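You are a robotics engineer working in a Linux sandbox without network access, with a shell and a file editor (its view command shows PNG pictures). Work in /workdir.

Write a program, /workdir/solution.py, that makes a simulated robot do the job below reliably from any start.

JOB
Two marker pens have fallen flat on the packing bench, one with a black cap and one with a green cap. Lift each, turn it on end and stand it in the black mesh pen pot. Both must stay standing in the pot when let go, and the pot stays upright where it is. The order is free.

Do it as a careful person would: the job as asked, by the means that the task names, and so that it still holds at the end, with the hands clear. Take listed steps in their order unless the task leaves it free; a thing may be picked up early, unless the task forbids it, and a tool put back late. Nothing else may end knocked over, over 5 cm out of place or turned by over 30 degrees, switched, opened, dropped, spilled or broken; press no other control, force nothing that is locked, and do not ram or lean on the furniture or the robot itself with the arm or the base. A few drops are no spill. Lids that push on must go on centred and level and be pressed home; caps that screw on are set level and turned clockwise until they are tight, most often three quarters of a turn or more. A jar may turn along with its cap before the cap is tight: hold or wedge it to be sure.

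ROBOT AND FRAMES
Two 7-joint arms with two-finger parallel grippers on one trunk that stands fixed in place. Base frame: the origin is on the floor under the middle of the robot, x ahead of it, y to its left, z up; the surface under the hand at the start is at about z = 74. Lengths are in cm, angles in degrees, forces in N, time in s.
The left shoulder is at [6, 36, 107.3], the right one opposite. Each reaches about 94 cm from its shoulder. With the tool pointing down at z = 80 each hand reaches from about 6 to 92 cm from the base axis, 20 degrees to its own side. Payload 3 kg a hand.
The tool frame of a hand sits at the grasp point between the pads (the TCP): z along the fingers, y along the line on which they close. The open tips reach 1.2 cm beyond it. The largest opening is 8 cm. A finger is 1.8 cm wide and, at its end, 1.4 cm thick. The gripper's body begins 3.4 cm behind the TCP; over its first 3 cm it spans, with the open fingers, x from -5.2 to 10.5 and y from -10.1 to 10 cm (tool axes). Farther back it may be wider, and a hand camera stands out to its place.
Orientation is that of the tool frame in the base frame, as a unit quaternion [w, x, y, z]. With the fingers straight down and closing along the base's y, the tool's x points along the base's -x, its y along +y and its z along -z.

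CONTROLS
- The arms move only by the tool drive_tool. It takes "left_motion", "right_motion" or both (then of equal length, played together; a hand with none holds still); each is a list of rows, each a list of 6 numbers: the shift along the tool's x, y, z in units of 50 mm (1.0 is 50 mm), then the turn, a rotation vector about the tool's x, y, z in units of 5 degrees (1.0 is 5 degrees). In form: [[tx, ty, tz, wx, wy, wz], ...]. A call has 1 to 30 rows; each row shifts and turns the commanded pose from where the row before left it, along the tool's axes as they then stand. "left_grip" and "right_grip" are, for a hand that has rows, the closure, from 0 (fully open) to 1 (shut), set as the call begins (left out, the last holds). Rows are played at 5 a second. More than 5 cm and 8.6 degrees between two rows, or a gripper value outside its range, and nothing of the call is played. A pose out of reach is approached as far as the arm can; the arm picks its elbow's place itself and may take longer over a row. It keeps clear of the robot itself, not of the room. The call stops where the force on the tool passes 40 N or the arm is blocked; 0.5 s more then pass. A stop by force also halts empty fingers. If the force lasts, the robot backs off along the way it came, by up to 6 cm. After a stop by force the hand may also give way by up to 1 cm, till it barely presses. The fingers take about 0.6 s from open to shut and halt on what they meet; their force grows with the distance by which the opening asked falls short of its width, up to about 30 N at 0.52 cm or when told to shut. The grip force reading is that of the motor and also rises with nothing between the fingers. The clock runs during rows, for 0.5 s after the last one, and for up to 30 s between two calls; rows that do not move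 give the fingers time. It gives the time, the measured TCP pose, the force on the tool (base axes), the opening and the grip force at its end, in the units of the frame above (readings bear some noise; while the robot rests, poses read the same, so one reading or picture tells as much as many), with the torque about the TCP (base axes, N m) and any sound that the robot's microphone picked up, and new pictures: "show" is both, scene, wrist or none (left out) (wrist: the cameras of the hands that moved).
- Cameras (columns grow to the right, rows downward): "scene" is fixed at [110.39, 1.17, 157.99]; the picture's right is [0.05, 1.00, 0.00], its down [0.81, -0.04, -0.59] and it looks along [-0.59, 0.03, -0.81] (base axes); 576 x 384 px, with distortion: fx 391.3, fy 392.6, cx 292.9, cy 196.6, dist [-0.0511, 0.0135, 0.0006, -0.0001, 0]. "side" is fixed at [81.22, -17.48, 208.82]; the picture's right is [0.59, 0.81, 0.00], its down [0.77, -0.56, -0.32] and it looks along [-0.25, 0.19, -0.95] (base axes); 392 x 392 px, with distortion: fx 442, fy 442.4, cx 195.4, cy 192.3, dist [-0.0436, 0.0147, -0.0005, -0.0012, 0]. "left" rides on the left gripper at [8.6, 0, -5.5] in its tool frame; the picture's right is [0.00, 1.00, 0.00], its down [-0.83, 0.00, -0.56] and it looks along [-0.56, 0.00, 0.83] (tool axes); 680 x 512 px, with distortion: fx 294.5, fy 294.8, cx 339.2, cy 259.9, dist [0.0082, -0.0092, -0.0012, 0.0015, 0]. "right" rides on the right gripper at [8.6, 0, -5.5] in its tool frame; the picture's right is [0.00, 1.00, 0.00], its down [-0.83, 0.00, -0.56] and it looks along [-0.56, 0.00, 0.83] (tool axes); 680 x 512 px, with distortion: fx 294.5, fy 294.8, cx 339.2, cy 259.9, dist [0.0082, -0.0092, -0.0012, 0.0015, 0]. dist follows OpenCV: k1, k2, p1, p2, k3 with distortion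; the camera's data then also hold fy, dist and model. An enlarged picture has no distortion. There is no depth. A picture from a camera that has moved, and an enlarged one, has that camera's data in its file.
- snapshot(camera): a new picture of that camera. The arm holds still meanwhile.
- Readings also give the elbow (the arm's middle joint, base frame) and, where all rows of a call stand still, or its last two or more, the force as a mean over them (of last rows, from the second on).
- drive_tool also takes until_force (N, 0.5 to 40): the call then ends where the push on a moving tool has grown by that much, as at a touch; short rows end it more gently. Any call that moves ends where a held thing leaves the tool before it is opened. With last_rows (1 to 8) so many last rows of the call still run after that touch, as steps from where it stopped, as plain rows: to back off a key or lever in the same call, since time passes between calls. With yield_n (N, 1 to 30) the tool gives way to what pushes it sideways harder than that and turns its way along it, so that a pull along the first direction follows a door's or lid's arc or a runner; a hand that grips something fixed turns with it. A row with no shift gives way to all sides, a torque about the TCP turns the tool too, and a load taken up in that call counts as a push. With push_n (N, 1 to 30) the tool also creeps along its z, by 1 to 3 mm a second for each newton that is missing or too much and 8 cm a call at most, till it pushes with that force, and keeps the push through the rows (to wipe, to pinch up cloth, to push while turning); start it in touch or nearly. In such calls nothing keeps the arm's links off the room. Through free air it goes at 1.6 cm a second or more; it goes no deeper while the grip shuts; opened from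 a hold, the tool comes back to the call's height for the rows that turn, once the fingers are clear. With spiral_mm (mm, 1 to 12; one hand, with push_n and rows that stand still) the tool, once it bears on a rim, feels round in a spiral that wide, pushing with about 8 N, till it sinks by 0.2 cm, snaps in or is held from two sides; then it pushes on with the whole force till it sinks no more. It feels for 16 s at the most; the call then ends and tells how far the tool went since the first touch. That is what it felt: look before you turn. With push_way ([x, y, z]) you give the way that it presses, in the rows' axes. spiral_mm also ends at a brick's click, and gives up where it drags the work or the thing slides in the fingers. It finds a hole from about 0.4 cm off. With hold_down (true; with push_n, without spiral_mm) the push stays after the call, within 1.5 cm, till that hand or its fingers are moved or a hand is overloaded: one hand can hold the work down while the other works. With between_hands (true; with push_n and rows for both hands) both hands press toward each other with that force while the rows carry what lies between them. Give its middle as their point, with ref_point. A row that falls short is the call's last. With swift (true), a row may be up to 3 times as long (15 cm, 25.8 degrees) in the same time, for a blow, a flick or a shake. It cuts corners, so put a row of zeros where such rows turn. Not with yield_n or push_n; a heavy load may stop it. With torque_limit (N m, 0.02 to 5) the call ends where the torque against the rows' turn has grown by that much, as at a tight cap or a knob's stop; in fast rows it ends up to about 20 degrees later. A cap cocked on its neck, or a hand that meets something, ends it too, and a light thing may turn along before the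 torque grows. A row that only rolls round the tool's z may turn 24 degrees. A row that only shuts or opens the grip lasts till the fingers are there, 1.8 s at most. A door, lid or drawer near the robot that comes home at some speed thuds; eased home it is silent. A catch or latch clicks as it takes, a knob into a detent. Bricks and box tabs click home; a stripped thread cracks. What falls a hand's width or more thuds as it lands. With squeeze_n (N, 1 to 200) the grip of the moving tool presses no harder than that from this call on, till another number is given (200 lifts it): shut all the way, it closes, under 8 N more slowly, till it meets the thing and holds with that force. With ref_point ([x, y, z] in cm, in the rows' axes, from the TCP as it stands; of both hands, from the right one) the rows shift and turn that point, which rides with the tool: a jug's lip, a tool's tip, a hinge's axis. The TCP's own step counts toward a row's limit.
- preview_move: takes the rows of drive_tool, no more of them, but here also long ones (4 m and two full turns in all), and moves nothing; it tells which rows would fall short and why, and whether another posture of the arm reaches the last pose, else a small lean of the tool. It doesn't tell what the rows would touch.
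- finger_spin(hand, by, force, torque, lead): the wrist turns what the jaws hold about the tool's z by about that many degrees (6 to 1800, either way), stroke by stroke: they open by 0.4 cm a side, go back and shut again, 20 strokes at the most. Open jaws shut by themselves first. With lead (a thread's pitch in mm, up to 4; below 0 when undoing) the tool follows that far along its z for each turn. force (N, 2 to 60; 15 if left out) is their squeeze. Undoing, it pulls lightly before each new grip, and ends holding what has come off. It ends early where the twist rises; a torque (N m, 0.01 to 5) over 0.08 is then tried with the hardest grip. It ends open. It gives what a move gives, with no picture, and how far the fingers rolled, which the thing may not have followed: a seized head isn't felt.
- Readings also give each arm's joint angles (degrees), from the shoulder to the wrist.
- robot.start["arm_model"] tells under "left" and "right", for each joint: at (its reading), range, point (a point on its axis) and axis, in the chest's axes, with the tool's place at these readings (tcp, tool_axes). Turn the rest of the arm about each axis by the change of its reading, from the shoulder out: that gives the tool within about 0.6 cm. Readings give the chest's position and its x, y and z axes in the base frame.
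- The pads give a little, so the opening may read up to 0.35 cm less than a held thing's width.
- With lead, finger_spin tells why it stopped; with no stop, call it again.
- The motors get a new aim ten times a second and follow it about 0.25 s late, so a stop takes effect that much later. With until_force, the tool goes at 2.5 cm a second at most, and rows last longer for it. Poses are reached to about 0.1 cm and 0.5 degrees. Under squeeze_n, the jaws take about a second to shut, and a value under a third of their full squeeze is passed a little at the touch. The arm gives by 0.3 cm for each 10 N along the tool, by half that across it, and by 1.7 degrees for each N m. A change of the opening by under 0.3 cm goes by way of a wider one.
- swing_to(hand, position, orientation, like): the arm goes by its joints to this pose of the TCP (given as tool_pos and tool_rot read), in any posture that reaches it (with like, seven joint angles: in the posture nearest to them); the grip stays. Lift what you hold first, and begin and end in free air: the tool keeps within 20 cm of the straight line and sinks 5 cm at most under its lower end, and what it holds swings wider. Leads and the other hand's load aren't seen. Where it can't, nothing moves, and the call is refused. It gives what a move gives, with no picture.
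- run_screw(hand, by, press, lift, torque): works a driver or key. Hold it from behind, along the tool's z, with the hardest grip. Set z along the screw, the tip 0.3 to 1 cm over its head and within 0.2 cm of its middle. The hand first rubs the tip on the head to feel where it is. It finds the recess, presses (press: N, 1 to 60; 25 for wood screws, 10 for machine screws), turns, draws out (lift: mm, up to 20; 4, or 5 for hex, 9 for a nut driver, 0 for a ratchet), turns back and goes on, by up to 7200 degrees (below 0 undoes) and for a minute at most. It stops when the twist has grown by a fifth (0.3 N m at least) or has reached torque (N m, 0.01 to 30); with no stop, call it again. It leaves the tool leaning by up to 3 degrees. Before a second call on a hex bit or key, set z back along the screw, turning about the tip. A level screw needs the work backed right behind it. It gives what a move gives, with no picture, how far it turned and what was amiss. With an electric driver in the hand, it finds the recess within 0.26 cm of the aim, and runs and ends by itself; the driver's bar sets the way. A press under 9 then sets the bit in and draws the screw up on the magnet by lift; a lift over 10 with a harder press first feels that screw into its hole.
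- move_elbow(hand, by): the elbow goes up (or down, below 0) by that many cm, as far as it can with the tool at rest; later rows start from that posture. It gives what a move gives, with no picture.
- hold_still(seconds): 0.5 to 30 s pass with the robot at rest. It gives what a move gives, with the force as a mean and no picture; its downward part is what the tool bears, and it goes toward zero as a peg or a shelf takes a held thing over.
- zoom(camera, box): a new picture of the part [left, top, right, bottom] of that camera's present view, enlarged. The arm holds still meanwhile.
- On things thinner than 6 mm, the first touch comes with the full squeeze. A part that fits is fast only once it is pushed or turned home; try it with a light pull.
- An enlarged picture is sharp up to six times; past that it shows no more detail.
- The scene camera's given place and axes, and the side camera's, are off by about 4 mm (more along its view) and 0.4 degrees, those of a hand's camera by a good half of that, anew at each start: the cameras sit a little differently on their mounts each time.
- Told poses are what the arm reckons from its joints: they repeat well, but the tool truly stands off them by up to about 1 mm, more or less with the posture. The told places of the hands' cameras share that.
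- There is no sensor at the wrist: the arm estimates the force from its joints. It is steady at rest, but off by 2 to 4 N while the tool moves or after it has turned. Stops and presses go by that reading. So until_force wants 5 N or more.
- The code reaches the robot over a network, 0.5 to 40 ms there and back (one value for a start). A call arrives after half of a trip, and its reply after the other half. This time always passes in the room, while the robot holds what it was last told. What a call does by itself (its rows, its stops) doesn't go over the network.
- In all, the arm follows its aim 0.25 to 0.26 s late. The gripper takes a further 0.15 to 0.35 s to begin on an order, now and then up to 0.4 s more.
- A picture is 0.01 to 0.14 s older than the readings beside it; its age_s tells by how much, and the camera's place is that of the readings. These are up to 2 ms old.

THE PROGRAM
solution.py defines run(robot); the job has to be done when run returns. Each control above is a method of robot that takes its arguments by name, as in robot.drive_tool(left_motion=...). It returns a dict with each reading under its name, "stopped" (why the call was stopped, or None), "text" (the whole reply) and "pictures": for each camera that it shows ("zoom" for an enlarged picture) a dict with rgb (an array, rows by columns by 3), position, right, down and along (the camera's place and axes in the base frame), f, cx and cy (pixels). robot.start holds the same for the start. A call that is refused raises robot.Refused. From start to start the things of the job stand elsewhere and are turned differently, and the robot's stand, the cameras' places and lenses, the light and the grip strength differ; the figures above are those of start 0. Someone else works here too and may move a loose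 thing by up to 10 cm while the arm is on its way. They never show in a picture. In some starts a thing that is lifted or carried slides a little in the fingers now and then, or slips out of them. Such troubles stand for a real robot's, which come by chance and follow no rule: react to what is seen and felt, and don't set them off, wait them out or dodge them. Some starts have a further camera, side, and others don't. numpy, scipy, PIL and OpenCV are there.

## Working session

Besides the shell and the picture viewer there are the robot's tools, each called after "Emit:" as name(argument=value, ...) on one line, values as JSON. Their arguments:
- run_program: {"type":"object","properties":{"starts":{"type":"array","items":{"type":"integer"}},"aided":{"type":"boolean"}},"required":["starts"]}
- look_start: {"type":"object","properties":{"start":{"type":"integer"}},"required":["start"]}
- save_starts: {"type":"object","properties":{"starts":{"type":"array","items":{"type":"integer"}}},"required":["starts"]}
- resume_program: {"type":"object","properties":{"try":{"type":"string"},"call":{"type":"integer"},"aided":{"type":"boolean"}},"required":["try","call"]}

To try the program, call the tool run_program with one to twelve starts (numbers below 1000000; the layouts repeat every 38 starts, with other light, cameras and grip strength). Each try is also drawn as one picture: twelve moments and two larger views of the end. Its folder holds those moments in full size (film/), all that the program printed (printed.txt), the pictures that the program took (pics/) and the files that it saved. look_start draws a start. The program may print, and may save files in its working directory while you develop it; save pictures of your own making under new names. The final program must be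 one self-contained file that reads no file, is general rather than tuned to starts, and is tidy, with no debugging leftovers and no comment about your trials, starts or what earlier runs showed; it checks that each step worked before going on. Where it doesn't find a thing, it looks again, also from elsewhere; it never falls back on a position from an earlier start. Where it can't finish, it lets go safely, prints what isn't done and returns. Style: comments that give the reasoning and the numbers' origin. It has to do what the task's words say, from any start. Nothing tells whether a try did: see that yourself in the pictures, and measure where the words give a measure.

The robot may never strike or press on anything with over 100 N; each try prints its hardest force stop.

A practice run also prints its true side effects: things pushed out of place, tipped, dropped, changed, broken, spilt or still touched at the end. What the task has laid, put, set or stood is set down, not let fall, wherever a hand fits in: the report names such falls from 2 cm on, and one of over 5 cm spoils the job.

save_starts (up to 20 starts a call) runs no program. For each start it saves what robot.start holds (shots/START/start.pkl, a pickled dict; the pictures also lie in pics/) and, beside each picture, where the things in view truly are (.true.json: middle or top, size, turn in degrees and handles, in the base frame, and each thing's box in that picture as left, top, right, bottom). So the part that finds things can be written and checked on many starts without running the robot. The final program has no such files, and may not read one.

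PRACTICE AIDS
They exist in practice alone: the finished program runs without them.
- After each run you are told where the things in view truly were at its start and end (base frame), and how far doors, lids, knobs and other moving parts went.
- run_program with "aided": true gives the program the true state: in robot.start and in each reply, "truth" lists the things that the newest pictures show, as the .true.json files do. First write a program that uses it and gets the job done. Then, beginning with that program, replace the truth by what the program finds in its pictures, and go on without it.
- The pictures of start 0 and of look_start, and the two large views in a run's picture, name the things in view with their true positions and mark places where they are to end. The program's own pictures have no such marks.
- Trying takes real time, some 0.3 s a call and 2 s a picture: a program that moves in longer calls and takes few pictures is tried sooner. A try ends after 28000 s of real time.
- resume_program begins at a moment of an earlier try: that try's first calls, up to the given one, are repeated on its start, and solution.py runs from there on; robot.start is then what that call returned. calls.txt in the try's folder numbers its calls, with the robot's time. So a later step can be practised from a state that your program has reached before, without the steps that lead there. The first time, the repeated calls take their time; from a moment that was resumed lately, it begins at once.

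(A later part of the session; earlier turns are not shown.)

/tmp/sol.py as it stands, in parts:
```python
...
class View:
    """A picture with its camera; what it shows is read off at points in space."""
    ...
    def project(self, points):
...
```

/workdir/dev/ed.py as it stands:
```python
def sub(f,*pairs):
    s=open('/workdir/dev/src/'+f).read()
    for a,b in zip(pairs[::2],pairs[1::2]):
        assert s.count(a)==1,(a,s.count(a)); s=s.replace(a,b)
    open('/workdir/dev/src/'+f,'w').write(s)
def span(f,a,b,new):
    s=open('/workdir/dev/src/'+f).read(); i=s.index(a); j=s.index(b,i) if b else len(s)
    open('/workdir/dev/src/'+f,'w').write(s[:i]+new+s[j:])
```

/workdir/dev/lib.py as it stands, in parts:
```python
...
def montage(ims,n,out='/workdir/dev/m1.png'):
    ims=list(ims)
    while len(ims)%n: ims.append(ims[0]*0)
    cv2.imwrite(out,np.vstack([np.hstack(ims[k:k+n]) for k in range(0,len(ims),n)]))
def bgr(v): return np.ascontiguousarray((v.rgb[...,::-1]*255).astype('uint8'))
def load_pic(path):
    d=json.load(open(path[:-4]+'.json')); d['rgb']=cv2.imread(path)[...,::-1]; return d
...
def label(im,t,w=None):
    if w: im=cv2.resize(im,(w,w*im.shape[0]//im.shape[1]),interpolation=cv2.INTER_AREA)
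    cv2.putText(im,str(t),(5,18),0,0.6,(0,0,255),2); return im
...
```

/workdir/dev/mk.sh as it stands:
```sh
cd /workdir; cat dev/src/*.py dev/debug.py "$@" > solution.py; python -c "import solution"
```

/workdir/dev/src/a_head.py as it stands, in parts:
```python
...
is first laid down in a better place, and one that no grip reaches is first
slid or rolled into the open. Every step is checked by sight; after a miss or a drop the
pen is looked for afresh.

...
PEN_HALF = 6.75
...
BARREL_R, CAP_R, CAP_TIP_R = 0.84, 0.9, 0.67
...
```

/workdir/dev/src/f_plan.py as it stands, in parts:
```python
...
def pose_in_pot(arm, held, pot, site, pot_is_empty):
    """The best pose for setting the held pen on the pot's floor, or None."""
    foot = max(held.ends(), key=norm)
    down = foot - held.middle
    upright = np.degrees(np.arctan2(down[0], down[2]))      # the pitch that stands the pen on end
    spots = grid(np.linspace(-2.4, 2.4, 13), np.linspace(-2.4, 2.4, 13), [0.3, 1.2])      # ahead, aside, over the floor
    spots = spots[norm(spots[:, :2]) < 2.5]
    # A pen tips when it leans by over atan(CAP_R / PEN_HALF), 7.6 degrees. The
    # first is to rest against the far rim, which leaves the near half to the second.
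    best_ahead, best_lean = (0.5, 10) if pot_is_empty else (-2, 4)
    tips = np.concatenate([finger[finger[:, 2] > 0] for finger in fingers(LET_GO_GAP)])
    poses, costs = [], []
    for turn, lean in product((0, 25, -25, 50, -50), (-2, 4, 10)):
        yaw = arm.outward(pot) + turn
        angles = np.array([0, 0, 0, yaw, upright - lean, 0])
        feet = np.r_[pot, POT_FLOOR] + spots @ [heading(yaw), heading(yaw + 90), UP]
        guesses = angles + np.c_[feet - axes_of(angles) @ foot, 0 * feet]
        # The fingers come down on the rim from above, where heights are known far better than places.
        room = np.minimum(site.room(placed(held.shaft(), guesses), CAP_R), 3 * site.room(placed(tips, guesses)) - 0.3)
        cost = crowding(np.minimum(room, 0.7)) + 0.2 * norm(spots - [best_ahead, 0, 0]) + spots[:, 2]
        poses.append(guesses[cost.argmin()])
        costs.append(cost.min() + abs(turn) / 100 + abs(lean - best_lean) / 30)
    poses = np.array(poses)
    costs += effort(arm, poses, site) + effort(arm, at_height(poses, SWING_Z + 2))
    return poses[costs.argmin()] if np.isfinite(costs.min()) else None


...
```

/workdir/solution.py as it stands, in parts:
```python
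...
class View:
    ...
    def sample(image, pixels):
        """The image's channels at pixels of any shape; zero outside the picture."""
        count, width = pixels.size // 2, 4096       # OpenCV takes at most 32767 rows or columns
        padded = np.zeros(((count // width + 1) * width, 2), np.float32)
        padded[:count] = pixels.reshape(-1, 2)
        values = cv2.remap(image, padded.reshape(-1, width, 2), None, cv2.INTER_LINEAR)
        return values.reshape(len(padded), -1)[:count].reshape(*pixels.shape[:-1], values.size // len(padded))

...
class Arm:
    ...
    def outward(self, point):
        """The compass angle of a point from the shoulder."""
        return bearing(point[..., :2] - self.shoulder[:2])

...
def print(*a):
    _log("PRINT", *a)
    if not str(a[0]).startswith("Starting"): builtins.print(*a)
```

```bash
cd /workdir/dev; cat > /tmp/e.py <<'EOF'
from ed import *
sub('a_head.py','''slid or rolled into the open. Every step is checked by sight; after a miss or a drop the
pen is looked for afresh.''','''slid or rolled into the open. Every step is checked by sight; after a miss or a
drop the pen is looked for afresh.''')
sub('f_plan.py','''    # A pen tips when it leans by over atan(CAP_R / PEN_HALF), 7.6 degrees. The
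    # first is to rest against the far rim, which leaves the near half to the second.
    best_ahead, best_lean = (0.5, 10) if pot_is_empty else (-2, 4)
''','''    # A pen tips when it leans by over atan(CAP_R / PEN_HALF), 7.6 degrees. The first is to tip from
    # the pot's middle against the far rim, which leaves the near half for the second to stand upright in.
    best_lean = 10 if pot_is_empty else 4
''','''        yaw = arm.outward(pot) + turn
        angles =''','''        yaw = arm.outward(pot) + turn
        best_ahead = 0.5 if pot_is_empty or lean > best_lean else -2
        angles =''')
EOF
PYTHONPATH=. python /tmp/e.py; cd /workdir; cat dev/src/*.py > solution.py; python -c "import solution"; awk 'length>120{print FILENAME": "FNR": "length}' solution.py; cd dev; cat t_blank.py | head -40; timeout 550 python t_blank.py 2>&1 | tail
```

```text
# fake robot whose pictures show nothing: the program must print what is not done and return
from lib import *
import copy as cp
class Fake:
    class Refused(Exception): pass
    def __init__(s,mode):
        s.start=pickle.load(open('/workdir/shots/0/start.pkl','rb')); s.mode=mode; s.n=0
    def reply(s):
        s.n+=1; r=dict(s.start); r['stopped']=None; r['text']=''; r['pictures']={}
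        for k,p in s.start['pictures'].items():
            r['pictures'][k]=dict(p,rgb=p['rgb']*0+(0 if s.mode==0 else 180))
        return r
    def __getattr__(s,n): return lambda **k:s.reply()
for m in (0,1):
    t=time.time(); f=Fake(m); run(f); print(f.n,time.time()-t)
Not done: the green pen does not stand in the pot; the pot is nowhere to be seen.
Not done: the black pen does not stand in the pot; the pot is nowhere to be seen.
190 11.409960508346558
Not done: the green pen does not stand in the pot; the pot is nowhere to be seen.
Not done: the black pen does not stand in the pot; the pot is nowhere to be seen.
190 11.232601165771484
```

```bash
cd /workdir; cp solution.py dev/final_v2.py; python -c "
import random
r=random.sample(range(1000,999999),30); print(r); print([x%38 for x in r])"
```

```text
[979215, 983671, 446703, 614109, 592239, 410870, 469468, 897825, 132578, 318940, 139356, 113896, 733275, 16117, 799391, 971111, 199409, 223035, 996397, 481117, 830301, 313944, 512940, 707416, 823325, 402562, 100411, 669503, 566492, 746925]
[31, 3, 13, 29, 9, 14, 16, 37, 34, 6, 10, 10, 27, 5, 23, 21, 23, 13, 37, 37, 1, 26, 16, 8, 17, 28, 15, 19, 26, 35]
```

Emit:
run_program(starts=[32,33,34,35,36,37,979215,983671,446703,614109,592239,410870])

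```text
start 32: the program ran to its end; ended at 155 s after 97 calls; force stops 0; side effects: none; picture: runs/032_start32/film.png
truly, at the start (base frame, cm): marker pen middle [60.6, 26.5, 74.9], turned -42.0 degrees; pot of pens top [73.8, -6.8, 74.4], turned 64.0 degrees; marker pen middle [59.8, -8.9, 74.9], turned 77.0 degrees; pen pot middle [73.8, -6.8, 78.9], turned 64.0 degrees; tare button middle [65.5, -52.0, 77.7], slid to -0.0 (shut 0.0, open 0.3); parcel scale middle [81.7, -44.5, 77.0], turned -90.0 degrees
truly, at the end (base frame, cm): marker pen middle [71.7, -6.1, 81.1], turned -28.0 degrees; pot of pens top [73.8, -6.8, 74.4], turned 64.0 degrees; marker pen middle [75.6, -5.9, 81.1], turned -161.0 degrees; tare button middle [65.5, -52.0, 77.7], slid to -0.0 (shut 0.0, open 0.3)
truly, parts that move: tare button slides from 0 (shut) to 3 (open) mm: -0 at the start, -0 to -0 on the way, -0 at the end; small box lid turns from 0 (shut) to 125 (open) degrees: -0 at the start, -0 to -0 on the way, -0 at the end
Both pens stand in the pot.

start 33: the program ran to its end; ended at 205 s after 131 calls; force stops 0; side effects: none; picture: runs/032_start33/film.png
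truly, at the start (base frame, cm): marker pen middle [80.8, 25.8, 74.9], turned 57.0 degrees; pot of pens top [81.7, -12.3, 74.4], turned -55.0 degrees; marker pen middle [92.0, -28.5, 74.9], turned -25.0 degrees; pen pot middle [81.7, -12.3, 78.9], turned -55.0 degrees
truly, at the end (base frame, cm): marker pen middle [80.1, -11.1, 81.1], turned -37.0 degrees; pot of pens top [81.7, -12.3, 74.4], turned -55.0 degrees; marker pen middle [83.7, -11.5, 81.1], turned -153.0 degrees
truly, parts that move: tare button slides from 0 (shut) to 3 (open) mm: -0 at the start, -0 to -0 on the way, -0 at the end; small box lid turns from 0 (shut) to 125 (open) degrees: -0 at the start, -0 to -0 on the way, -0 at the end
Starting again on the green pen: the pen is no longer where it was
Both pens stand in the pot.

start 34: the program ran to its end; ended at 176 s after 119 calls; force stops 0; side effects: none; picture: runs/032_start34/film.png
truly, at the start (base frame, cm): marker pen middle [46.3, 30.8, 74.9], turned 99.0 degrees; pot of pens top [70.3, 2.5, 74.4], turned -47.0 degrees; marker pen middle [85.9, -23.9, 74.9], turned -55.0 degrees; pen pot middle [70.3, 2.5, 78.9], turned -47.0 degrees; tare button middle [70.5, -57.0, 77.7], slid to -0.0 (shut 0.0, open 0.3); small box lid middle [75.9, 57.6, 79.5], turned to -0.0 degrees (shut 0.0, open 125.0); small box middle [78.1, 57.5, 77.5], turned -92.0 degrees; parcel scale middle [86.7, -49.5, 77.0], turned -90.0 degrees
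truly, at the end (base frame, cm): marker pen middle [68.5, 3.5, 81.1], turned -32.0 degrees; pot of pens top [70.3, 2.5, 74.4], turned -47.0 degrees; marker pen middle [72.3, 3.3, 81.1], turned -147.0 degrees; tare button middle [70.5, -57.0, 77.7], slid to -0.0 (shut 0.0, open 0.3); small box lid middle [75.9, 57.6, 79.5], turned to -0.0 degrees (shut 0.0, open 125.0)
truly, parts that move: tare button slides from 0 (shut) to 3 (open) mm: -0 at the start, -0 to -0 on the way, -0 at the end; small box lid turns from 0 (shut) to 125 (open) degrees: -0 at the start, -0 to -0 on the way, -0 at the end
Starting again on the green pen: the pen is no longer where it was
Both pens stand in the pot.

start 35: the program ran to its end; ended at 222 s after 143 calls; force stops 0; side effects: none; picture: runs/032_start35/film.png
truly, at the start (base frame, cm): marker pen middle [73.5, 0.8, 74.9], turned -174.0 degrees; pot of pens top [90.5, 7.4, 74.4], turned -120.0 degrees; marker pen middle [81.9, -19.2, 74.9], turned 51.0 degrees; pen pot middle [90.5, 7.4, 78.9], turned -120.0 degrees; small box lid middle [75.9, 52.6, 79.5], turned to -0.0 degrees (shut 0.0, open 125.0); small box middle [78.1, 52.5, 77.5], turned -92.0 degrees
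truly, at the end (base frame, cm): marker pen middle [88.2, 7.4, 81.1], turned -52.0 degrees; pot of pens top [90.5, 7.4, 74.4], turned -120.0 degrees; marker pen middle [92.1, 6.1, 81.1], turned -37.0 degrees; tare button middle [70.5, -62.0, 77.7], slid to -0.0 (shut 0.0, open 0.3); small box lid middle [75.9, 52.6, 79.5], turned to -0.0 degrees (shut 0.0, open 125.0)
truly, parts that move: small box lid turns from 0 (shut) to 125 (open) degrees: -0 at the start, -0 to -0 on the way, -0 at the end; tare button slides from 0 (shut) to 3 (open) mm: -0 at the start, -0 to -0 on the way, -0 at the end
Starting again on the black pen: the pen is no longer where it was
Both pens stand in the pot.

start 36: the program ran to its end; ended at 150 s after 95 calls; force stops 0; side effects: none; picture: runs/032_start36/film.png
truly, at the start (base frame, cm): marker pen middle [53.4, 21.5, 74.9], turned -76.0 degrees; pot of pens top [79.1, -9.7, 74.4], turned 118.0 degrees; marker pen middle [63.2, -41.9, 74.9], turned -6.0 degrees
truly, at the end (base frame, cm): marker pen middle [77.2, -8.8, 81.1], turned -30.0 degrees; pot of pens top [79.1, -9.7, 74.4], turned 118.0 degrees; marker pen middle [81.1, -9.2, 81.1], turned 15.0 degrees
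truly, parts that move: tare button slides from 0 (shut) to 3 (open) mm: -0 at the start, -0 to -0 on the way, -0 at the end; small box lid turns from 0 (shut) to 125 (open) degrees: -0 at the start, -0 to -0 on the way, -0 at the end
Both pens stand in the pot.

start 37: the program ran to its end; ended at 174 s after 112 calls; force stops 0; side effects: none; picture: runs/032_start37/film.png
truly, at the start (base frame, cm): marker pen middle [81.1, 33.4, 74.9], turned -82.0 degrees; pot of pens top [84.4, 5.6, 74.4], turned -135.0 degrees; marker pen middle [48.7, -20.1, 74.9], turned -114.0 degrees; tare button middle [65.5, -42.0, 77.7], slid to -0.0 (shut 0.0, open 0.3); parcel scale middle [81.8, -34.5, 77.0], turned -90.0 degrees; pen pot middle [84.4, 5.6, 78.9], turned -135.0 degrees; small box lid middle [70.9, 72.6, 79.5], turned to -0.0 degrees (shut 0.0, open 125.0)
truly, at the end (base frame, cm): marker pen middle [82.6, 5.1, 81.1], turned -25.0 degrees; pot of pens top [84.4, 5.6, 74.4], turned -135.0 degrees; marker pen middle [84.7, 6.1, 81.1], turned 23.0 degrees; tare button middle [65.5, -42.0, 77.7], slid to -0.0 (shut 0.0, open 0.3)
truly, parts that move: tare button slides from 0 (shut) to 3 (open) mm: -0 at the start, -0 to -0 on the way, -0 at the end; small box lid turns from 0 (shut) to 125 (open) degrees: -0 at the start, -0 to -0 on the way, -0 at the end; emergency stop slides from 0 (shut) to 8 (open) mm: 0 at the start, 0 to 0 on the way, 0 at the end
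Both pens stand in the pot.

start 979215: the program ran to its end; ended at 290 s after 150 calls; force stops 0; side effects: none; picture: runs/032_start979215/film.png
truly, at the start (base frame, cm): marker pen middle [78.4, 31.1, 74.9], turned 155.0 degrees; pot of pens top [78.7, -8.3, 74.4], turned -84.0 degrees; marker pen middle [75.4, -26.1, 74.9], turned 10.0 degrees; pen pot middle [78.7, -8.3, 78.9], turned -84.0 degrees; tare button middle [70.5, -57.0, 77.7], slid to -0.0 (shut 0.0, open 0.3); parcel scale middle [86.7, -49.5, 77.0], turned -90.0 degrees
truly, at the end (base frame, cm): marker pen middle [78.9, -9.0, 80.5], turned -30.0 degrees; pot of pens top [78.7, -8.3, 74.4], turned -84.0 degrees; marker pen middle [80.8, -8.1, 81.2], turned -176.0 degrees; tare button middle [70.5, -57.0, 77.7], slid to -0.0 (shut 0.0, open 0.3); small box lid middle [75.9, 57.6, 79.5], turned to -0.0 degrees (shut 0.0, open 125.0)
truly, parts that move: tare button slides from 0 (shut) to 3 (open) mm: -0 at the start, -0 to -0 on the way, -0 at the end; small box lid turns from 0 (shut) to 125 (open) degrees: -0 at the start, -0 to -0 on the way, -0 at the end; emergency stop slides from 0 (shut) to 8 (open) mm: 0 at the start, 0 to 0 on the way, 0 at the end
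Starting again on the green pen: the pen is no longer where it was
Both pens stand in the pot.

start 983671: the program ran to its end; ended at 142 s after 91 calls; force stops 0; side effects: none; picture: runs/032_start983671/film.png
truly, at the start (base frame, cm): marker pen middle [72.3, -17.8, 74.9], turned -82.0 degrees; pot of pens top [82.1, -30.1, 74.4], turned 165.0 degrees; marker pen middle [54.8, -43.2, 74.9], turned -135.0 degrees; pen pot middle [82.1, -30.1, 78.9], turned 165.0 degrees
truly, at the end (base frame, cm): marker pen middle [84.1, -29.7, 81.1], turned -176.0 degrees; pot of pens top [82.1, -30.1, 74.4], turned 165.0 degrees; marker pen middle [82.1, -30.3, 81.1], turned 3.0 degrees; tare button middle [70.5, -62.0, 77.7], slid to -0.0 (shut 0.0, open 0.3)
truly, parts that move: tare button slides from 0 (shut) to 3 (open) mm: -0 at the start, -0 to -0 on the way, -0 at the end
Both pens stand in the pot.

start 446703: the program ran to its end; ended at 151 s after 96 calls; force stops 0; side effects: none; picture: runs/032_start446703/film.png
truly, at the start (base frame, cm): marker pen middle [70.0, 5.9, 74.9], turned 15.0 degrees; pot of pens top [86.7, -19.1, 74.4], turned 87.0 degrees; marker pen middle [57.7, -56.5, 74.9], turned 72.0 degrees; tare button middle [65.5, -57.0, 77.7], slid to -0.0 (shut 0.0, open 0.3); parcel scale middle [81.7, -49.5, 77.0], turned -90.0 degrees; pen pot middle [86.7, -19.1, 78.9], turned 87.0 degrees; small box lid middle [70.9, 41.5, 79.5], turned to -0.0 degrees (shut 0.0, open 125.0)
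truly, at the end (base frame, cm): marker pen middle [84.8, -19.4, 81.1], turned 8.0 degrees; pot of pens top [86.7, -19.1, 74.4], turned 87.0 degrees; marker pen middle [88.7, -18.5, 81.1], turned -169.0 degrees; tare button middle [65.5, -57.0, 77.7], slid to -0.0 (shut 0.0, open 0.3); small box lid middle [70.9, 41.5, 79.5], turned to -0.0 degrees (shut 0.0, open 125.0); relay box middle [69.0, 59.9, 76.0], turned -82.0 degrees; small box middle [73.1, 41.4, 77.5], turned -92.0 degrees
truly, parts that move: tare button slides from 0 (shut) to 3 (open) mm: -0 at the start, -0 to -0 on the way, -0 at the end; small box lid turns from 0 (shut) to 125 (open) degrees: -0 at the start, -0 to -0 on the way, -0 at the end
Both pens stand in the pot.

start 614109: the program ran to its end; ended at 278 s after 161 calls; force stops 0; side effects: none; picture: runs/032_start614109/film.png
truly, at the start (base frame, cm): marker pen middle [62.5, 36.6, 74.9], turned -27.0 degrees; pot of pens top [78.3, 22.0, 74.4], turned -63.0 degrees; marker pen middle [87.1, -28.5, 74.9], turned -179.0 degrees; pen pot middle [78.3, 22.0, 78.9], turned -63.0 degrees; tare button middle [70.5, -57.0, 77.7], slid to -0.0 (shut 0.0, open 0.3); small box lid middle [75.9, 57.6, 79.5], turned to -0.0 degrees (shut 0.0, open 125.0)
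truly, at the end (base frame, cm): marker pen middle [76.4, 21.0, 81.1], turned -162.0 degrees; pot of pens top [78.3, 22.0, 74.4], turned -63.0 degrees; marker pen middle [78.5, 22.0, 81.1], turned 43.0 degrees; tare button middle [70.5, -57.0, 77.7], slid to -0.0 (shut 0.0, open 0.3); small box lid middle [75.9, 57.6, 79.5], turned to -0.0 degrees (shut 0.0, open 125.0)
truly, parts that move: tare button slides from 0 (shut) to 3 (open) mm: -0 at the start, -0 to -0 on the way, -0 at the end; small box lid turns from 0 (shut) to 125 (open) degrees: -0 at the start, -0 to -0 on the way, -0 at the end
Starting again on the green pen: the pen has slid too far in the fingers
Starting again on the black pen: the pen is no longer where it was
Both pens stand in the pot.

start 592239: the program ran to its end; ended at 178 s after 117 calls; force stops 0; side effects: none; picture: runs/032_start592239/film.png
truly, at the start (base frame, cm): marker pen middle [46.6, 7.4, 74.9], turned 155.0 degrees; pot of pens top [85.6, 6.8, 74.4], turned -71.0 degrees; marker pen middle [52.6, -24.0, 74.9], turned 4.0 degrees; tare button middle [65.5, -32.0, 77.7], slid to -0.0 (shut 0.0, open 0.3); parcel scale middle [81.8, -24.5, 77.0], turned -90.0 degrees; pen pot middle [85.6, 6.8, 78.9], turned -71.0 degrees
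truly, at the end (base frame, cm): marker pen middle [83.9, 7.5, 81.1], turned -25.0 degrees; pot of pens top [85.6, 6.8, 74.4], turned -71.0 degrees; marker pen middle [87.6, 6.1, 81.2], turned 160.0 degrees; tare button middle [65.5, -32.0, 77.7], slid to -0.0 (shut 0.0, open 0.3); small box lid middle [70.9, 66.0, 79.5], turned to -0.0 degrees (shut 0.0, open 125.0)
truly, parts that move: tare button slides from 0 (shut) to 3 (open) mm: -0 at the start, -0 to -0 on the way, -0 at the end; small box lid turns from 0 (shut) to 125 (open) degrees: -0 at the start, -0 to -0 on the way, -0 at the end
Starting again on the green pen: stopped in row 7 (left hand): the held thing left the tool
Both pens stand in the pot.

start 410870: the program ran to its end; ended at 357 s after 223 calls; force stops 0; side effects: none; picture: runs/032_start410870/film.png
truly, at the start (base frame, cm): marker pen middle [40.5, 23.9, 74.9], turned 104.0 degrees; pot of pens top [84.2, -21.4, 74.4], turned 8.0 degrees; marker pen middle [69.4, -19.2, 74.9], turned -155.0 degrees; small box lid middle [70.9, 52.6, 79.5], turned to -0.0 degrees (shut 0.0, open 125.0); small box middle [73.1, 52.5, 77.5], turned -92.0 degrees; tare button middle [65.5, -62.0, 77.7], slid to -0.0 (shut 0.0, open 0.3); pen pot middle [84.2, -21.4, 78.9], turned 8.0 degrees
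truly, at the end (base frame, cm): marker pen middle [82.1, -20.8, 81.1], turned 6.0 degrees; pot of pens top [84.2, -21.4, 74.4], turned 8.0 degrees; marker pen middle [86.2, -21.2, 81.1], turned 11.0 degrees; tare button middle [65.5, -62.0, 77.7], slid to -0.0 (shut 0.0, open 0.3); small box lid middle [70.9, 52.6, 79.5], turned to -0.0 degrees (shut 0.0, open 125.0); small box middle [73.1, 52.5, 77.5], turned -92.0 degrees
truly, parts that move: small box lid turns from 0 (shut) to 125 (open) degrees: -0 at the start, -0 to -0 on the way, -0 at the end; tare button slides from 0 (shut) to 3 (open) mm: -0 at the start, -0 to -0 on the way, -0 at the end
Starting again on the green pen: stopped in row 10 (right hand): the held thing left the tool
Starting again on the green pen: stopped in row 10 (right hand): the held thing left the tool
Starting again on the green pen: stopped in row 7 (right hand): the held thing left the tool
Starting again on the green pen: stopped in row 25 (right hand): the held thing left the tool
Starting again on the green pen: stopped in row 10 (right hand): the held thing left the tool
Both pens stand in the pot.
```

```bash
cd /workdir/dev; cat > ends.py <<'EOF'
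from lib import *
import re
ims=[]
pots=json.loads(sys.argv[2])
for s,c in pots.items():
    d=f'/workdir/runs/{sys.argv[1]}_start{s}'
    files=sorted(glob.glob(d+'/pics/*t.png'),key=lambda f:int(os.path.basename(f).split('_')[0]))
    row=[]
    for f in files[-6:-4]:
        v=View(load_pic(f)); u=v.project(np.r_[c,81.0]); im=cv2.getRectSubPix(bgr(v),(150,170),tuple(map(float,u)))
        row.append(cv2.resize(im,(165,187)))
    ims.append(label(np.hstack(row),s))
montage(ims,3)
EOF
python ends.py 032 '{"32":[73.8,-6.8],"33":[81.7,-12.3],"34":[70.3,2.5],"35":[90.5,7.4],"36":[79.1,-9.7],"37":[84.4,5.6],"979215":[78.7,-8.3],"983671":[82.1,-30.1],"446703":[86.7,-19.1],"614109":[78.3,22.0],"592239":[85.6,6.8],"410870":[84.2,-21.4]}'
```

```text
(no output)
```

View /workdir/dev/m1.png

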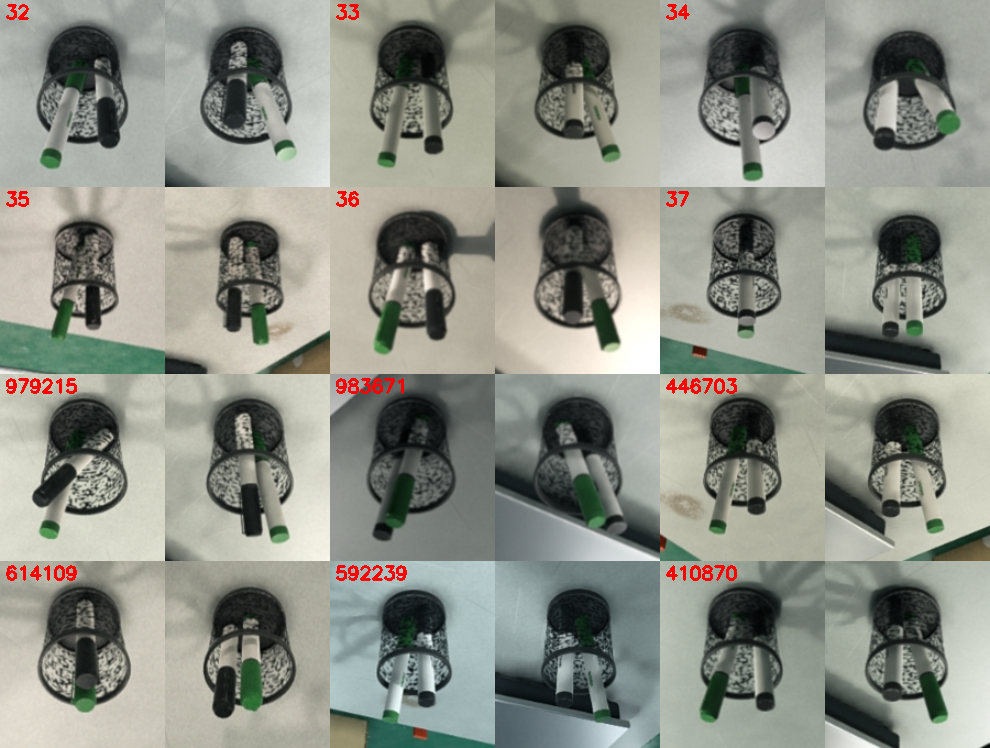

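View /workdir/runs/032_start979215/film.png

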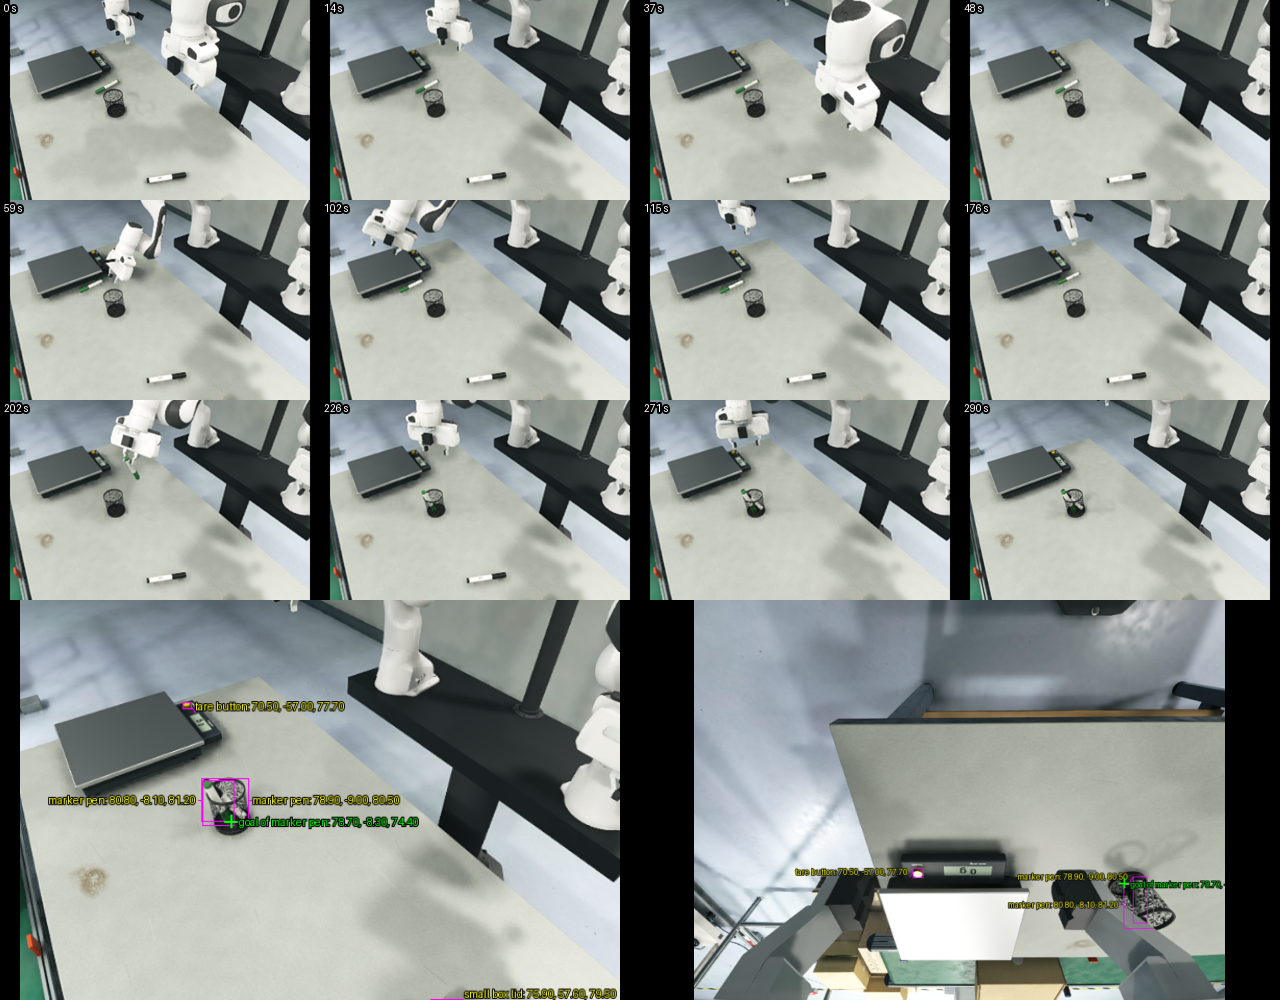

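```bash
cd /workdir/dev; cp -r src src_v2; cat > /tmp/e.py <<'EOF'
from ed import *
sub('f_plan.py','best_lean = 10 if pot_is_empty else 4','best_lean = 10 if pot_is_empty else 1','(-2, 4, 10)','(-2, 1, 4, 10)','pot_is_empty or lean > best_lean else','pot_is_empty or lean > 7.6 else')
EOF
PYTHONPATH=. python /tmp/e.py; cd /workdir; sh dev/mk.sh
```

```text
(no output)
```

Emit:
run_program(starts=[469468,897825,132578,318940,139356,733275,16117,799391,971111,830301,313944,979215], aided=true)

```text
start 469468: the program ran to its end; ended at 293 s after 182 calls; force stops 0; side effects: none; picture: runs/033_start469468/film.png
truly, at the start (base frame, cm): marker pen middle [68.5, 40.3, 74.9], turned -139.0 degrees; pot of pens top [76.4, 23.9, 74.4], turned -123.0 degrees; marker pen middle [83.8, -19.6, 74.9], turned 177.0 degrees; pen pot middle [76.4, 23.9, 78.9], turned -123.0 degrees; small box lid middle [75.9, 57.6, 79.5], turned to -0.0 degrees (shut 0.0, open 125.0); small box middle [78.1, 57.5, 77.5], turned -92.0 degrees
truly, at the end (base frame, cm): marker pen middle [77.3, 22.1, 81.0], turned 113.0 degrees; pot of pens top [76.4, 23.9, 74.4], turned -123.0 degrees; marker pen middle [74.3, 24.4, 81.1], turned -145.0 degrees; tare button middle [70.5, -57.0, 77.7], slid to -0.0 (shut 0.0, open 0.3); small box lid middle [75.9, 57.6, 79.5], turned to -0.0 degrees (shut 0.0, open 125.0)
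truly, parts that move: small box lid turns from 0 (shut) to 125 (open) degrees: -0 at the start, -0 to -0 on the way, -0 at the end; tare button slides from 0 (shut) to 3 (open) mm: -0 at the start, -0 to -0 on the way, -0 at the end; emergency stop slides from 0 (shut) to 8 (open) mm: 0 at the start, 0 to 0 on the way, 0 at the end; belt speed dial turns from 0 (shut) to 90 (open) degrees: 45 at the start, 45 to 45 on the way, 45 at the end
Both pens stand in the pot.

start 897825: the program ran to its end; ended at 288 s after 198 calls; force stops 0; side effects: none; picture: runs/033_start897825/film.png
truly, at the start (base frame, cm): marker pen middle [81.1, 33.4, 74.9], turned -82.0 degrees; pot of pens top [84.4, 5.6, 74.4], turned -135.0 degrees; marker pen middle [48.7, -20.1, 74.9], turned -114.0 degrees; tare button middle [65.5, -42.0, 77.7], slid to -0.0 (shut 0.0, open 0.3); parcel scale middle [81.7, -34.5, 77.0], turned -90.0 degrees; pen pot middle [84.4, 5.6, 78.9], turned -135.0 degrees
truly, at the end (base frame, cm): marker pen middle [82.5, 6.3, 81.1], turned -79.0 degrees; pot of pens top [84.4, 5.6, 74.4], turned -135.0 degrees; marker pen middle [86.2, 6.7, 81.1], turned -153.0 degrees; tare button middle [65.5, -42.0, 77.7], slid to -0.0 (shut 0.0, open 0.3)
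truly, parts that move: tare button slides from 0 (shut) to 3 (open) mm: -0 at the start, -0 to -0 on the way, -0 at the end; small box lid turns from 0 (shut) to 125 (open) degrees: -0 at the start, -0 to -0 on the way, -0 at the end; emergency stop slides from 0 (shut) to 8 (open) mm: 0 at the start, 0 to 0 on the way, 0 at the end
Both pens stand in the pot.

start 132578: the program ran to its end; ended at 178 s after 115 calls; force stops 0; side effects: none; picture: runs/033_start132578/film.png
truly, at the start (base frame, cm): marker pen middle [46.3, 30.8, 74.9], turned 99.0 degrees; pot of pens top [70.3, 2.5, 74.4], turned -47.0 degrees; marker pen middle [85.9, -23.9, 74.9], turned -55.0 degrees; pen pot middle [70.3, 2.5, 78.9], turned -47.0 degrees; small box lid middle [75.9, 57.6, 79.5], turned to -0.0 degrees (shut 0.0, open 125.0); tare button middle [70.5, -57.0, 77.7], slid to -0.0 (shut 0.0, open 0.3); parcel scale middle [86.7, -49.5, 77.0], turned -90.0 degrees; small box middle [78.1, 57.5, 77.5], turned -92.0 degrees
truly, at the end (base frame, cm): marker pen middle [68.4, 3.1, 81.1], turned -32.0 degrees; pot of pens top [70.3, 2.5, 74.4], turned -47.0 degrees; marker pen middle [72.1, 3.7, 81.2], turned -151.0 degrees; tare button middle [70.5, -57.0, 77.7], slid to -0.0 (shut 0.0, open 0.3); small box lid middle [75.9, 57.6, 79.5], turned to -0.0 degrees (shut 0.0, open 125.0)
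truly, parts that move: small box lid turns from 0 (shut) to 125 (open) degrees: -0 at the start, -0 to -0 on the way, -0 at the end; tare button slides from 0 (shut) to 3 (open) mm: -0 at the start, -0 to -0 on the way, -0 at the end
Both pens stand in the pot.

start 318940: the program ran to its end; ended at 149 s after 94 calls; force stops 0; side effects: none; picture: runs/033_start318940/film.png
truly, at the start (base frame, cm): marker pen middle [55.8, 28.6, 74.9], turned -22.0 degrees; pot of pens top [80.0, 3.9, 74.4], turned -105.0 degrees; marker pen middle [87.2, -12.2, 74.9], turned -173.0 degrees; small box lid middle [80.9, 52.6, 79.5], turned to -0.0 degrees (shut 0.0, open 125.0); small box middle [83.1, 52.5, 77.5], turned -92.0 degrees; pen pot middle [80.0, 3.9, 78.9], turned -105.0 degrees
truly, at the end (base frame, cm): marker pen middle [78.0, 4.7, 81.1], turned -19.0 degrees; pot of pens top [80.0, 3.9, 74.4], turned -105.0 degrees; marker pen middle [81.8, 4.8, 81.1], turned 32.0 degrees
truly, parts that move: small box lid turns from 0 (shut) to 125 (open) degrees: -0 at the start, -0 to -0 on the way, -0 at the end
Both pens stand in the pot.

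start 139356: the program ran to its end; ended at 144 s after 91 calls; force stops 0; side effects: none; picture: runs/033_start139356/film.png
truly, at the start (base frame, cm): marker pen middle [74.6, -10.8, 74.9], turned 172.0 degrees; pot of pens top [80.7, -29.7, 74.4], turned 90.0 degrees; marker pen middle [53.0, -34.7, 74.9], turned -80.0 degrees
truly, at the end (base frame, cm): marker pen middle [82.7, -29.9, 81.1], turned -3.0 degrees; pot of pens top [80.7, -29.7, 74.4], turned 90.0 degrees; marker pen middle [78.5, -29.2, 81.1], turned 9.0 degrees
truly, parts that move: tare button slides from 0 (shut) to 3 (open) mm: -0 at the start, -0 to -0 on the way, -0 at the end
Both pens stand in the pot.

start 733275: the program ran to its end; ended at 280 s after 162 calls; force stops 0; side effects: none; picture: runs/033_start733275/film.png
truly, at the start (base frame, cm): marker pen middle [94.5, 22.6, 74.9], turned -5.0 degrees; pot of pens top [86.9, -20.3, 74.4], turned 115.0 degrees; marker pen middle [49.3, -32.0, 74.9], turned 77.0 degrees; tare button middle [75.5, -57.0, 77.7], slid to -0.0 (shut 0.0, open 0.3); pen pot middle [86.9, -20.3, 78.9], turned 115.0 degrees
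truly, at the end (base frame, cm): marker pen middle [84.7, -20.8, 81.1], turned 14.0 degrees; pot of pens top [86.9, -20.3, 74.4], turned 115.0 degrees; marker pen middle [88.8, -19.7, 81.1], turned -171.0 degrees
truly, parts that move: tare button slides from 0 (shut) to 3 (open) mm: -0 at the start, -0 to -0 on the way, -0 at the end; small box lid turns from 0 (shut) to 125 (open) degrees: -0 at the start, -0 to -0 on the way, -0 at the end; emergency stop slides from 0 (shut) to 8 (open) mm: 0 at the start, 0 to 0 on the way, 0 at the end
Both pens stand in the pot.

start 16117: the program ran to its end; ended at 494 s after 336 calls; force stops 0; side effects: none; picture: runs/033_start16117/film.png
truly, at the start (base frame, cm): marker pen middle [50.2, 12.7, 74.9], turned -105.0 degrees; pot of pens top [84.4, -2.8, 74.4], turned -169.0 degrees; marker pen middle [55.3, -21.0, 74.9], turned 62.0 degrees; tare button middle [65.5, -52.0, 77.7], slid to -0.0 (shut 0.0, open 0.3); pen pot middle [84.4, -2.8, 78.9], turned -169.0 degrees; parcel scale middle [81.8, -44.5, 77.0], turned -90.0 degrees; small box lid middle [70.9, 42.6, 79.5], turned to -0.0 degrees (shut 0.0, open 125.0); small box middle [73.0, 42.5, 77.5], turned -92.0 degrees
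truly, at the end (base frame, cm): marker pen middle [62.7, 2.3, 80.7], turned 59.0 degrees; pot of pens top [84.4, -2.8, 74.4], turned -169.0 degrees; marker pen middle [86.2, -2.1, 81.1], turned 32.0 degrees; tare button middle [65.5, -52.0, 77.7], slid to -0.0 (shut 0.0, open 0.3); small box lid middle [70.9, 42.6, 79.5], turned to -0.0 degrees (shut 0.0, open 125.0); relay box middle [69.0, 61.0, 76.0], turned -82.0 degrees; small box middle [73.0, 42.5, 77.5], turned -92.0 degrees
truly, parts that move: tare button slides from 0 (shut) to 3 (open) mm: -0 at the start, -0 to -0 on the way, -0 at the end; small box lid turns from 0 (shut) to 125 (open) degrees: -0 at the start, -0 to -0 on the way, -0 at the end
Not done: the black pen does not stand in the pot; the pen is nowhere to be seen.

start 799391: the program ran to its end; ended at 177 s after 119 calls; force stops 0; side effects: none; picture: runs/033_start799391/film.png
truly, at the start (base frame, cm): marker pen middle [67.7, 25.5, 74.9], turned 39.0 degrees; pot of pens top [68.5, -2.1, 74.4], turned -47.0 degrees; marker pen middle [49.8, -38.4, 74.9], turned -137.0 degrees; pen pot middle [68.5, -2.1, 78.9], turned -47.0 degrees; tare button middle [70.5, -52.0, 77.7], slid to -0.0 (shut 0.0, open 0.3)
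truly, at the end (base frame, cm): marker pen middle [66.6, -1.4, 81.1], turned -11.0 degrees; pot of pens top [68.5, -2.1, 74.4], turned -47.0 degrees; marker pen middle [70.3, -1.3, 81.2], turned -153.0 degrees; tare button middle [70.5, -52.0, 77.7], slid to -0.0 (shut 0.0, open 0.3); small box lid middle [75.9, 44.3, 79.5], turned to -0.0 degrees (shut 0.0, open 125.0)
truly, parts that move: tare button slides from 0 (shut) to 3 (open) mm: -0 at the start, -0 to -0 on the way, -0 at the end; small box lid turns from 0 (shut) to 125 (open) degrees: -0 at the start, -0 to -0 on the way, -0 at the end
Both pens stand in the pot.

start 971111: the program ran to its end; ended at 185 s after 117 calls; force stops 0; side effects: none; picture: runs/033_start971111/film.png
truly, at the start (base frame, cm): marker pen middle [86.3, 30.7, 74.9], turned 19.0 degrees; pot of pens top [89.7, -10.4, 74.4], turned -22.0 degrees; marker pen middle [66.6, -1.0, 74.9], turned 123.0 degrees; tare button middle [75.5, -52.0, 77.7], slid to -0.0 (shut 0.0, open 0.3); pen pot middle [89.7, -10.4, 78.9], turned -22.0 degrees
truly, at the end (base frame, cm): marker pen middle [87.7, -11.1, 81.1], turned 19.0 degrees; pot of pens top [89.7, -10.4, 74.4], turned -22.0 degrees; marker pen middle [91.8, -9.9, 81.2], turned -179.0 degrees; tare button middle [75.5, -52.0, 77.7], slid to -0.0 (shut 0.0, open 0.3)
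truly, parts that move: tare button slides from 0 (shut) to 3 (open) mm: -0 at the start, -0 to -0 on the way, -0 at the end; small box lid turns from 0 (shut) to 125 (open) degrees: -0 at the start, -0 to -0 on the way, -0 at the end; emergency stop slides from 0 (shut) to 8 (open) mm: 0 at the start, 0 to 0 on the way, 0 at the end
Both pens stand in the pot.

start 830301: the program ran to its end; ended at 232 s after 153 calls; force stops 0; side effects: none; picture: runs/033_start830301/film.png
truly, at the start (base frame, cm): marker pen middle [84.5, 2.1, 74.9], turned 131.0 degrees; pot of pens top [91.7, -22.2, 74.4], turned 68.0 degrees; marker pen middle [49.6, -55.7, 74.9], turned -70.0 degrees; relay box middle [74.0, 54.1, 76.0], turned -82.0 degrees; sensor box middle [72.5, 67.1, 75.5], turned -96.0 degrees; small box lid middle [75.9, 35.7, 79.5], turned to -0.0 degrees (shut 0.0, open 125.0); tare button middle [70.5, -62.0, 77.7], slid to -0.0 (shut 0.0, open 0.3); small box middle [78.0, 35.6, 77.5], turned -92.0 degrees
truly, at the end (base frame, cm): marker pen middle [89.8, -22.7, 81.1], turned 3.0 degrees; pot of pens top [91.7, -22.2, 74.4], turned 68.0 degrees; marker pen middle [93.6, -22.0, 81.1], turned 15.0 degrees; tare button middle [70.5, -62.0, 77.7], slid to -0.0 (shut 0.0, open 0.3); relay box middle [74.0, 54.1, 76.0], turned -82.0 degrees
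truly, parts that move: small box lid turns from 0 (shut) to 125 (open) degrees: -0 at the start, -0 to -0 on the way, -0 at the end; tare button slides from 0 (shut) to 3 (open) mm: -0 at the start, -0 to -0 on the way, -0 at the end
Both pens stand in the pot.

start 313944: the program ran to its end; ended at 269 s after 176 calls; force stops 0; side effects: none; picture: runs/033_start313944/film.png
truly, at the start (base frame, cm): marker pen middle [47.1, 5.0, 74.9], turned -90.0 degrees; pot of pens top [84.2, 11.5, 74.4], turned -82.0 degrees; marker pen middle [89.2, -25.1, 74.9], turned 5.0 degrees; pen pot middle [84.2, 11.5, 78.9], turned -82.0 degrees; small box lid middle [75.9, 52.6, 79.5], turned to -0.0 degrees (shut 0.0, open 125.0); small box middle [78.1, 52.5, 77.5], turned -92.0 degrees
truly, at the end (base frame, cm): marker pen middle [82.1, 11.2, 81.1], turned 26.0 degrees; pot of pens top [84.2, 11.5, 74.4], turned -82.0 degrees; marker pen middle [86.0, 10.7, 81.1], turned 159.0 degrees; tare button middle [70.5, -62.0, 77.7], slid to -0.0 (shut 0.0, open 0.3); small box lid middle [75.9, 52.6, 79.5], turned to -0.0 degrees (shut 0.0, open 125.0)
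truly, parts that move: small box lid turns from 0 (shut) to 125 (open) degrees: -0 at the start, -0 to -0 on the way, -0 at the end; tare button slides from 0 (shut) to 3 (open) mm: -0 at the start, -0 to -0 on the way, -0 at the end
Both pens stand in the pot.

start 979215: the program ran to its end; ended at 214 s after 136 calls; force stops 0; side effects: none; picture: runs/033_start979215/film.png
truly, at the start (base frame, cm): marker pen middle [78.4, 31.1, 74.9], turned 155.0 degrees; pot of pens top [78.7, -8.3, 74.4], turned -84.0 degrees; marker pen middle [75.4, -26.1, 74.9], turned 10.0 degrees; pen pot middle [78.7, -8.3, 78.9], turned -84.0 degrees; tare button middle [70.5, -57.0, 77.7], slid to -0.0 (shut 0.0, open 0.3); parcel scale middle [86.7, -49.5, 77.0], turned -90.0 degrees
truly, at the end (base frame, cm): marker pen middle [76.9, -7.3, 81.1], turned 29.0 degrees; pot of pens top [78.7, -8.3, 74.4], turned -84.0 degrees; marker pen middle [80.8, -7.5, 81.2], turned -160.0 degrees; tare button middle [70.5, -57.0, 77.7], slid to -0.0 (shut 0.0, open 0.3); small box lid middle [75.9, 57.6, 79.5], turned to -0.0 degrees (shut 0.0, open 125.0)
truly, parts that move: tare button slides from 0 (shut) to 3 (open) mm: -0 at the start, -0 to -0 on the way, -0 at the end; small box lid turns from 0 (shut) to 125 (open) degrees: -0 at the start, -0 to -0 on the way, -0 at the end; emergency stop slides from 0 (shut) to 8 (open) mm: 0 at the start, 0 to 0 on the way, 0 at the end
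Both pens stand in the pot.
```

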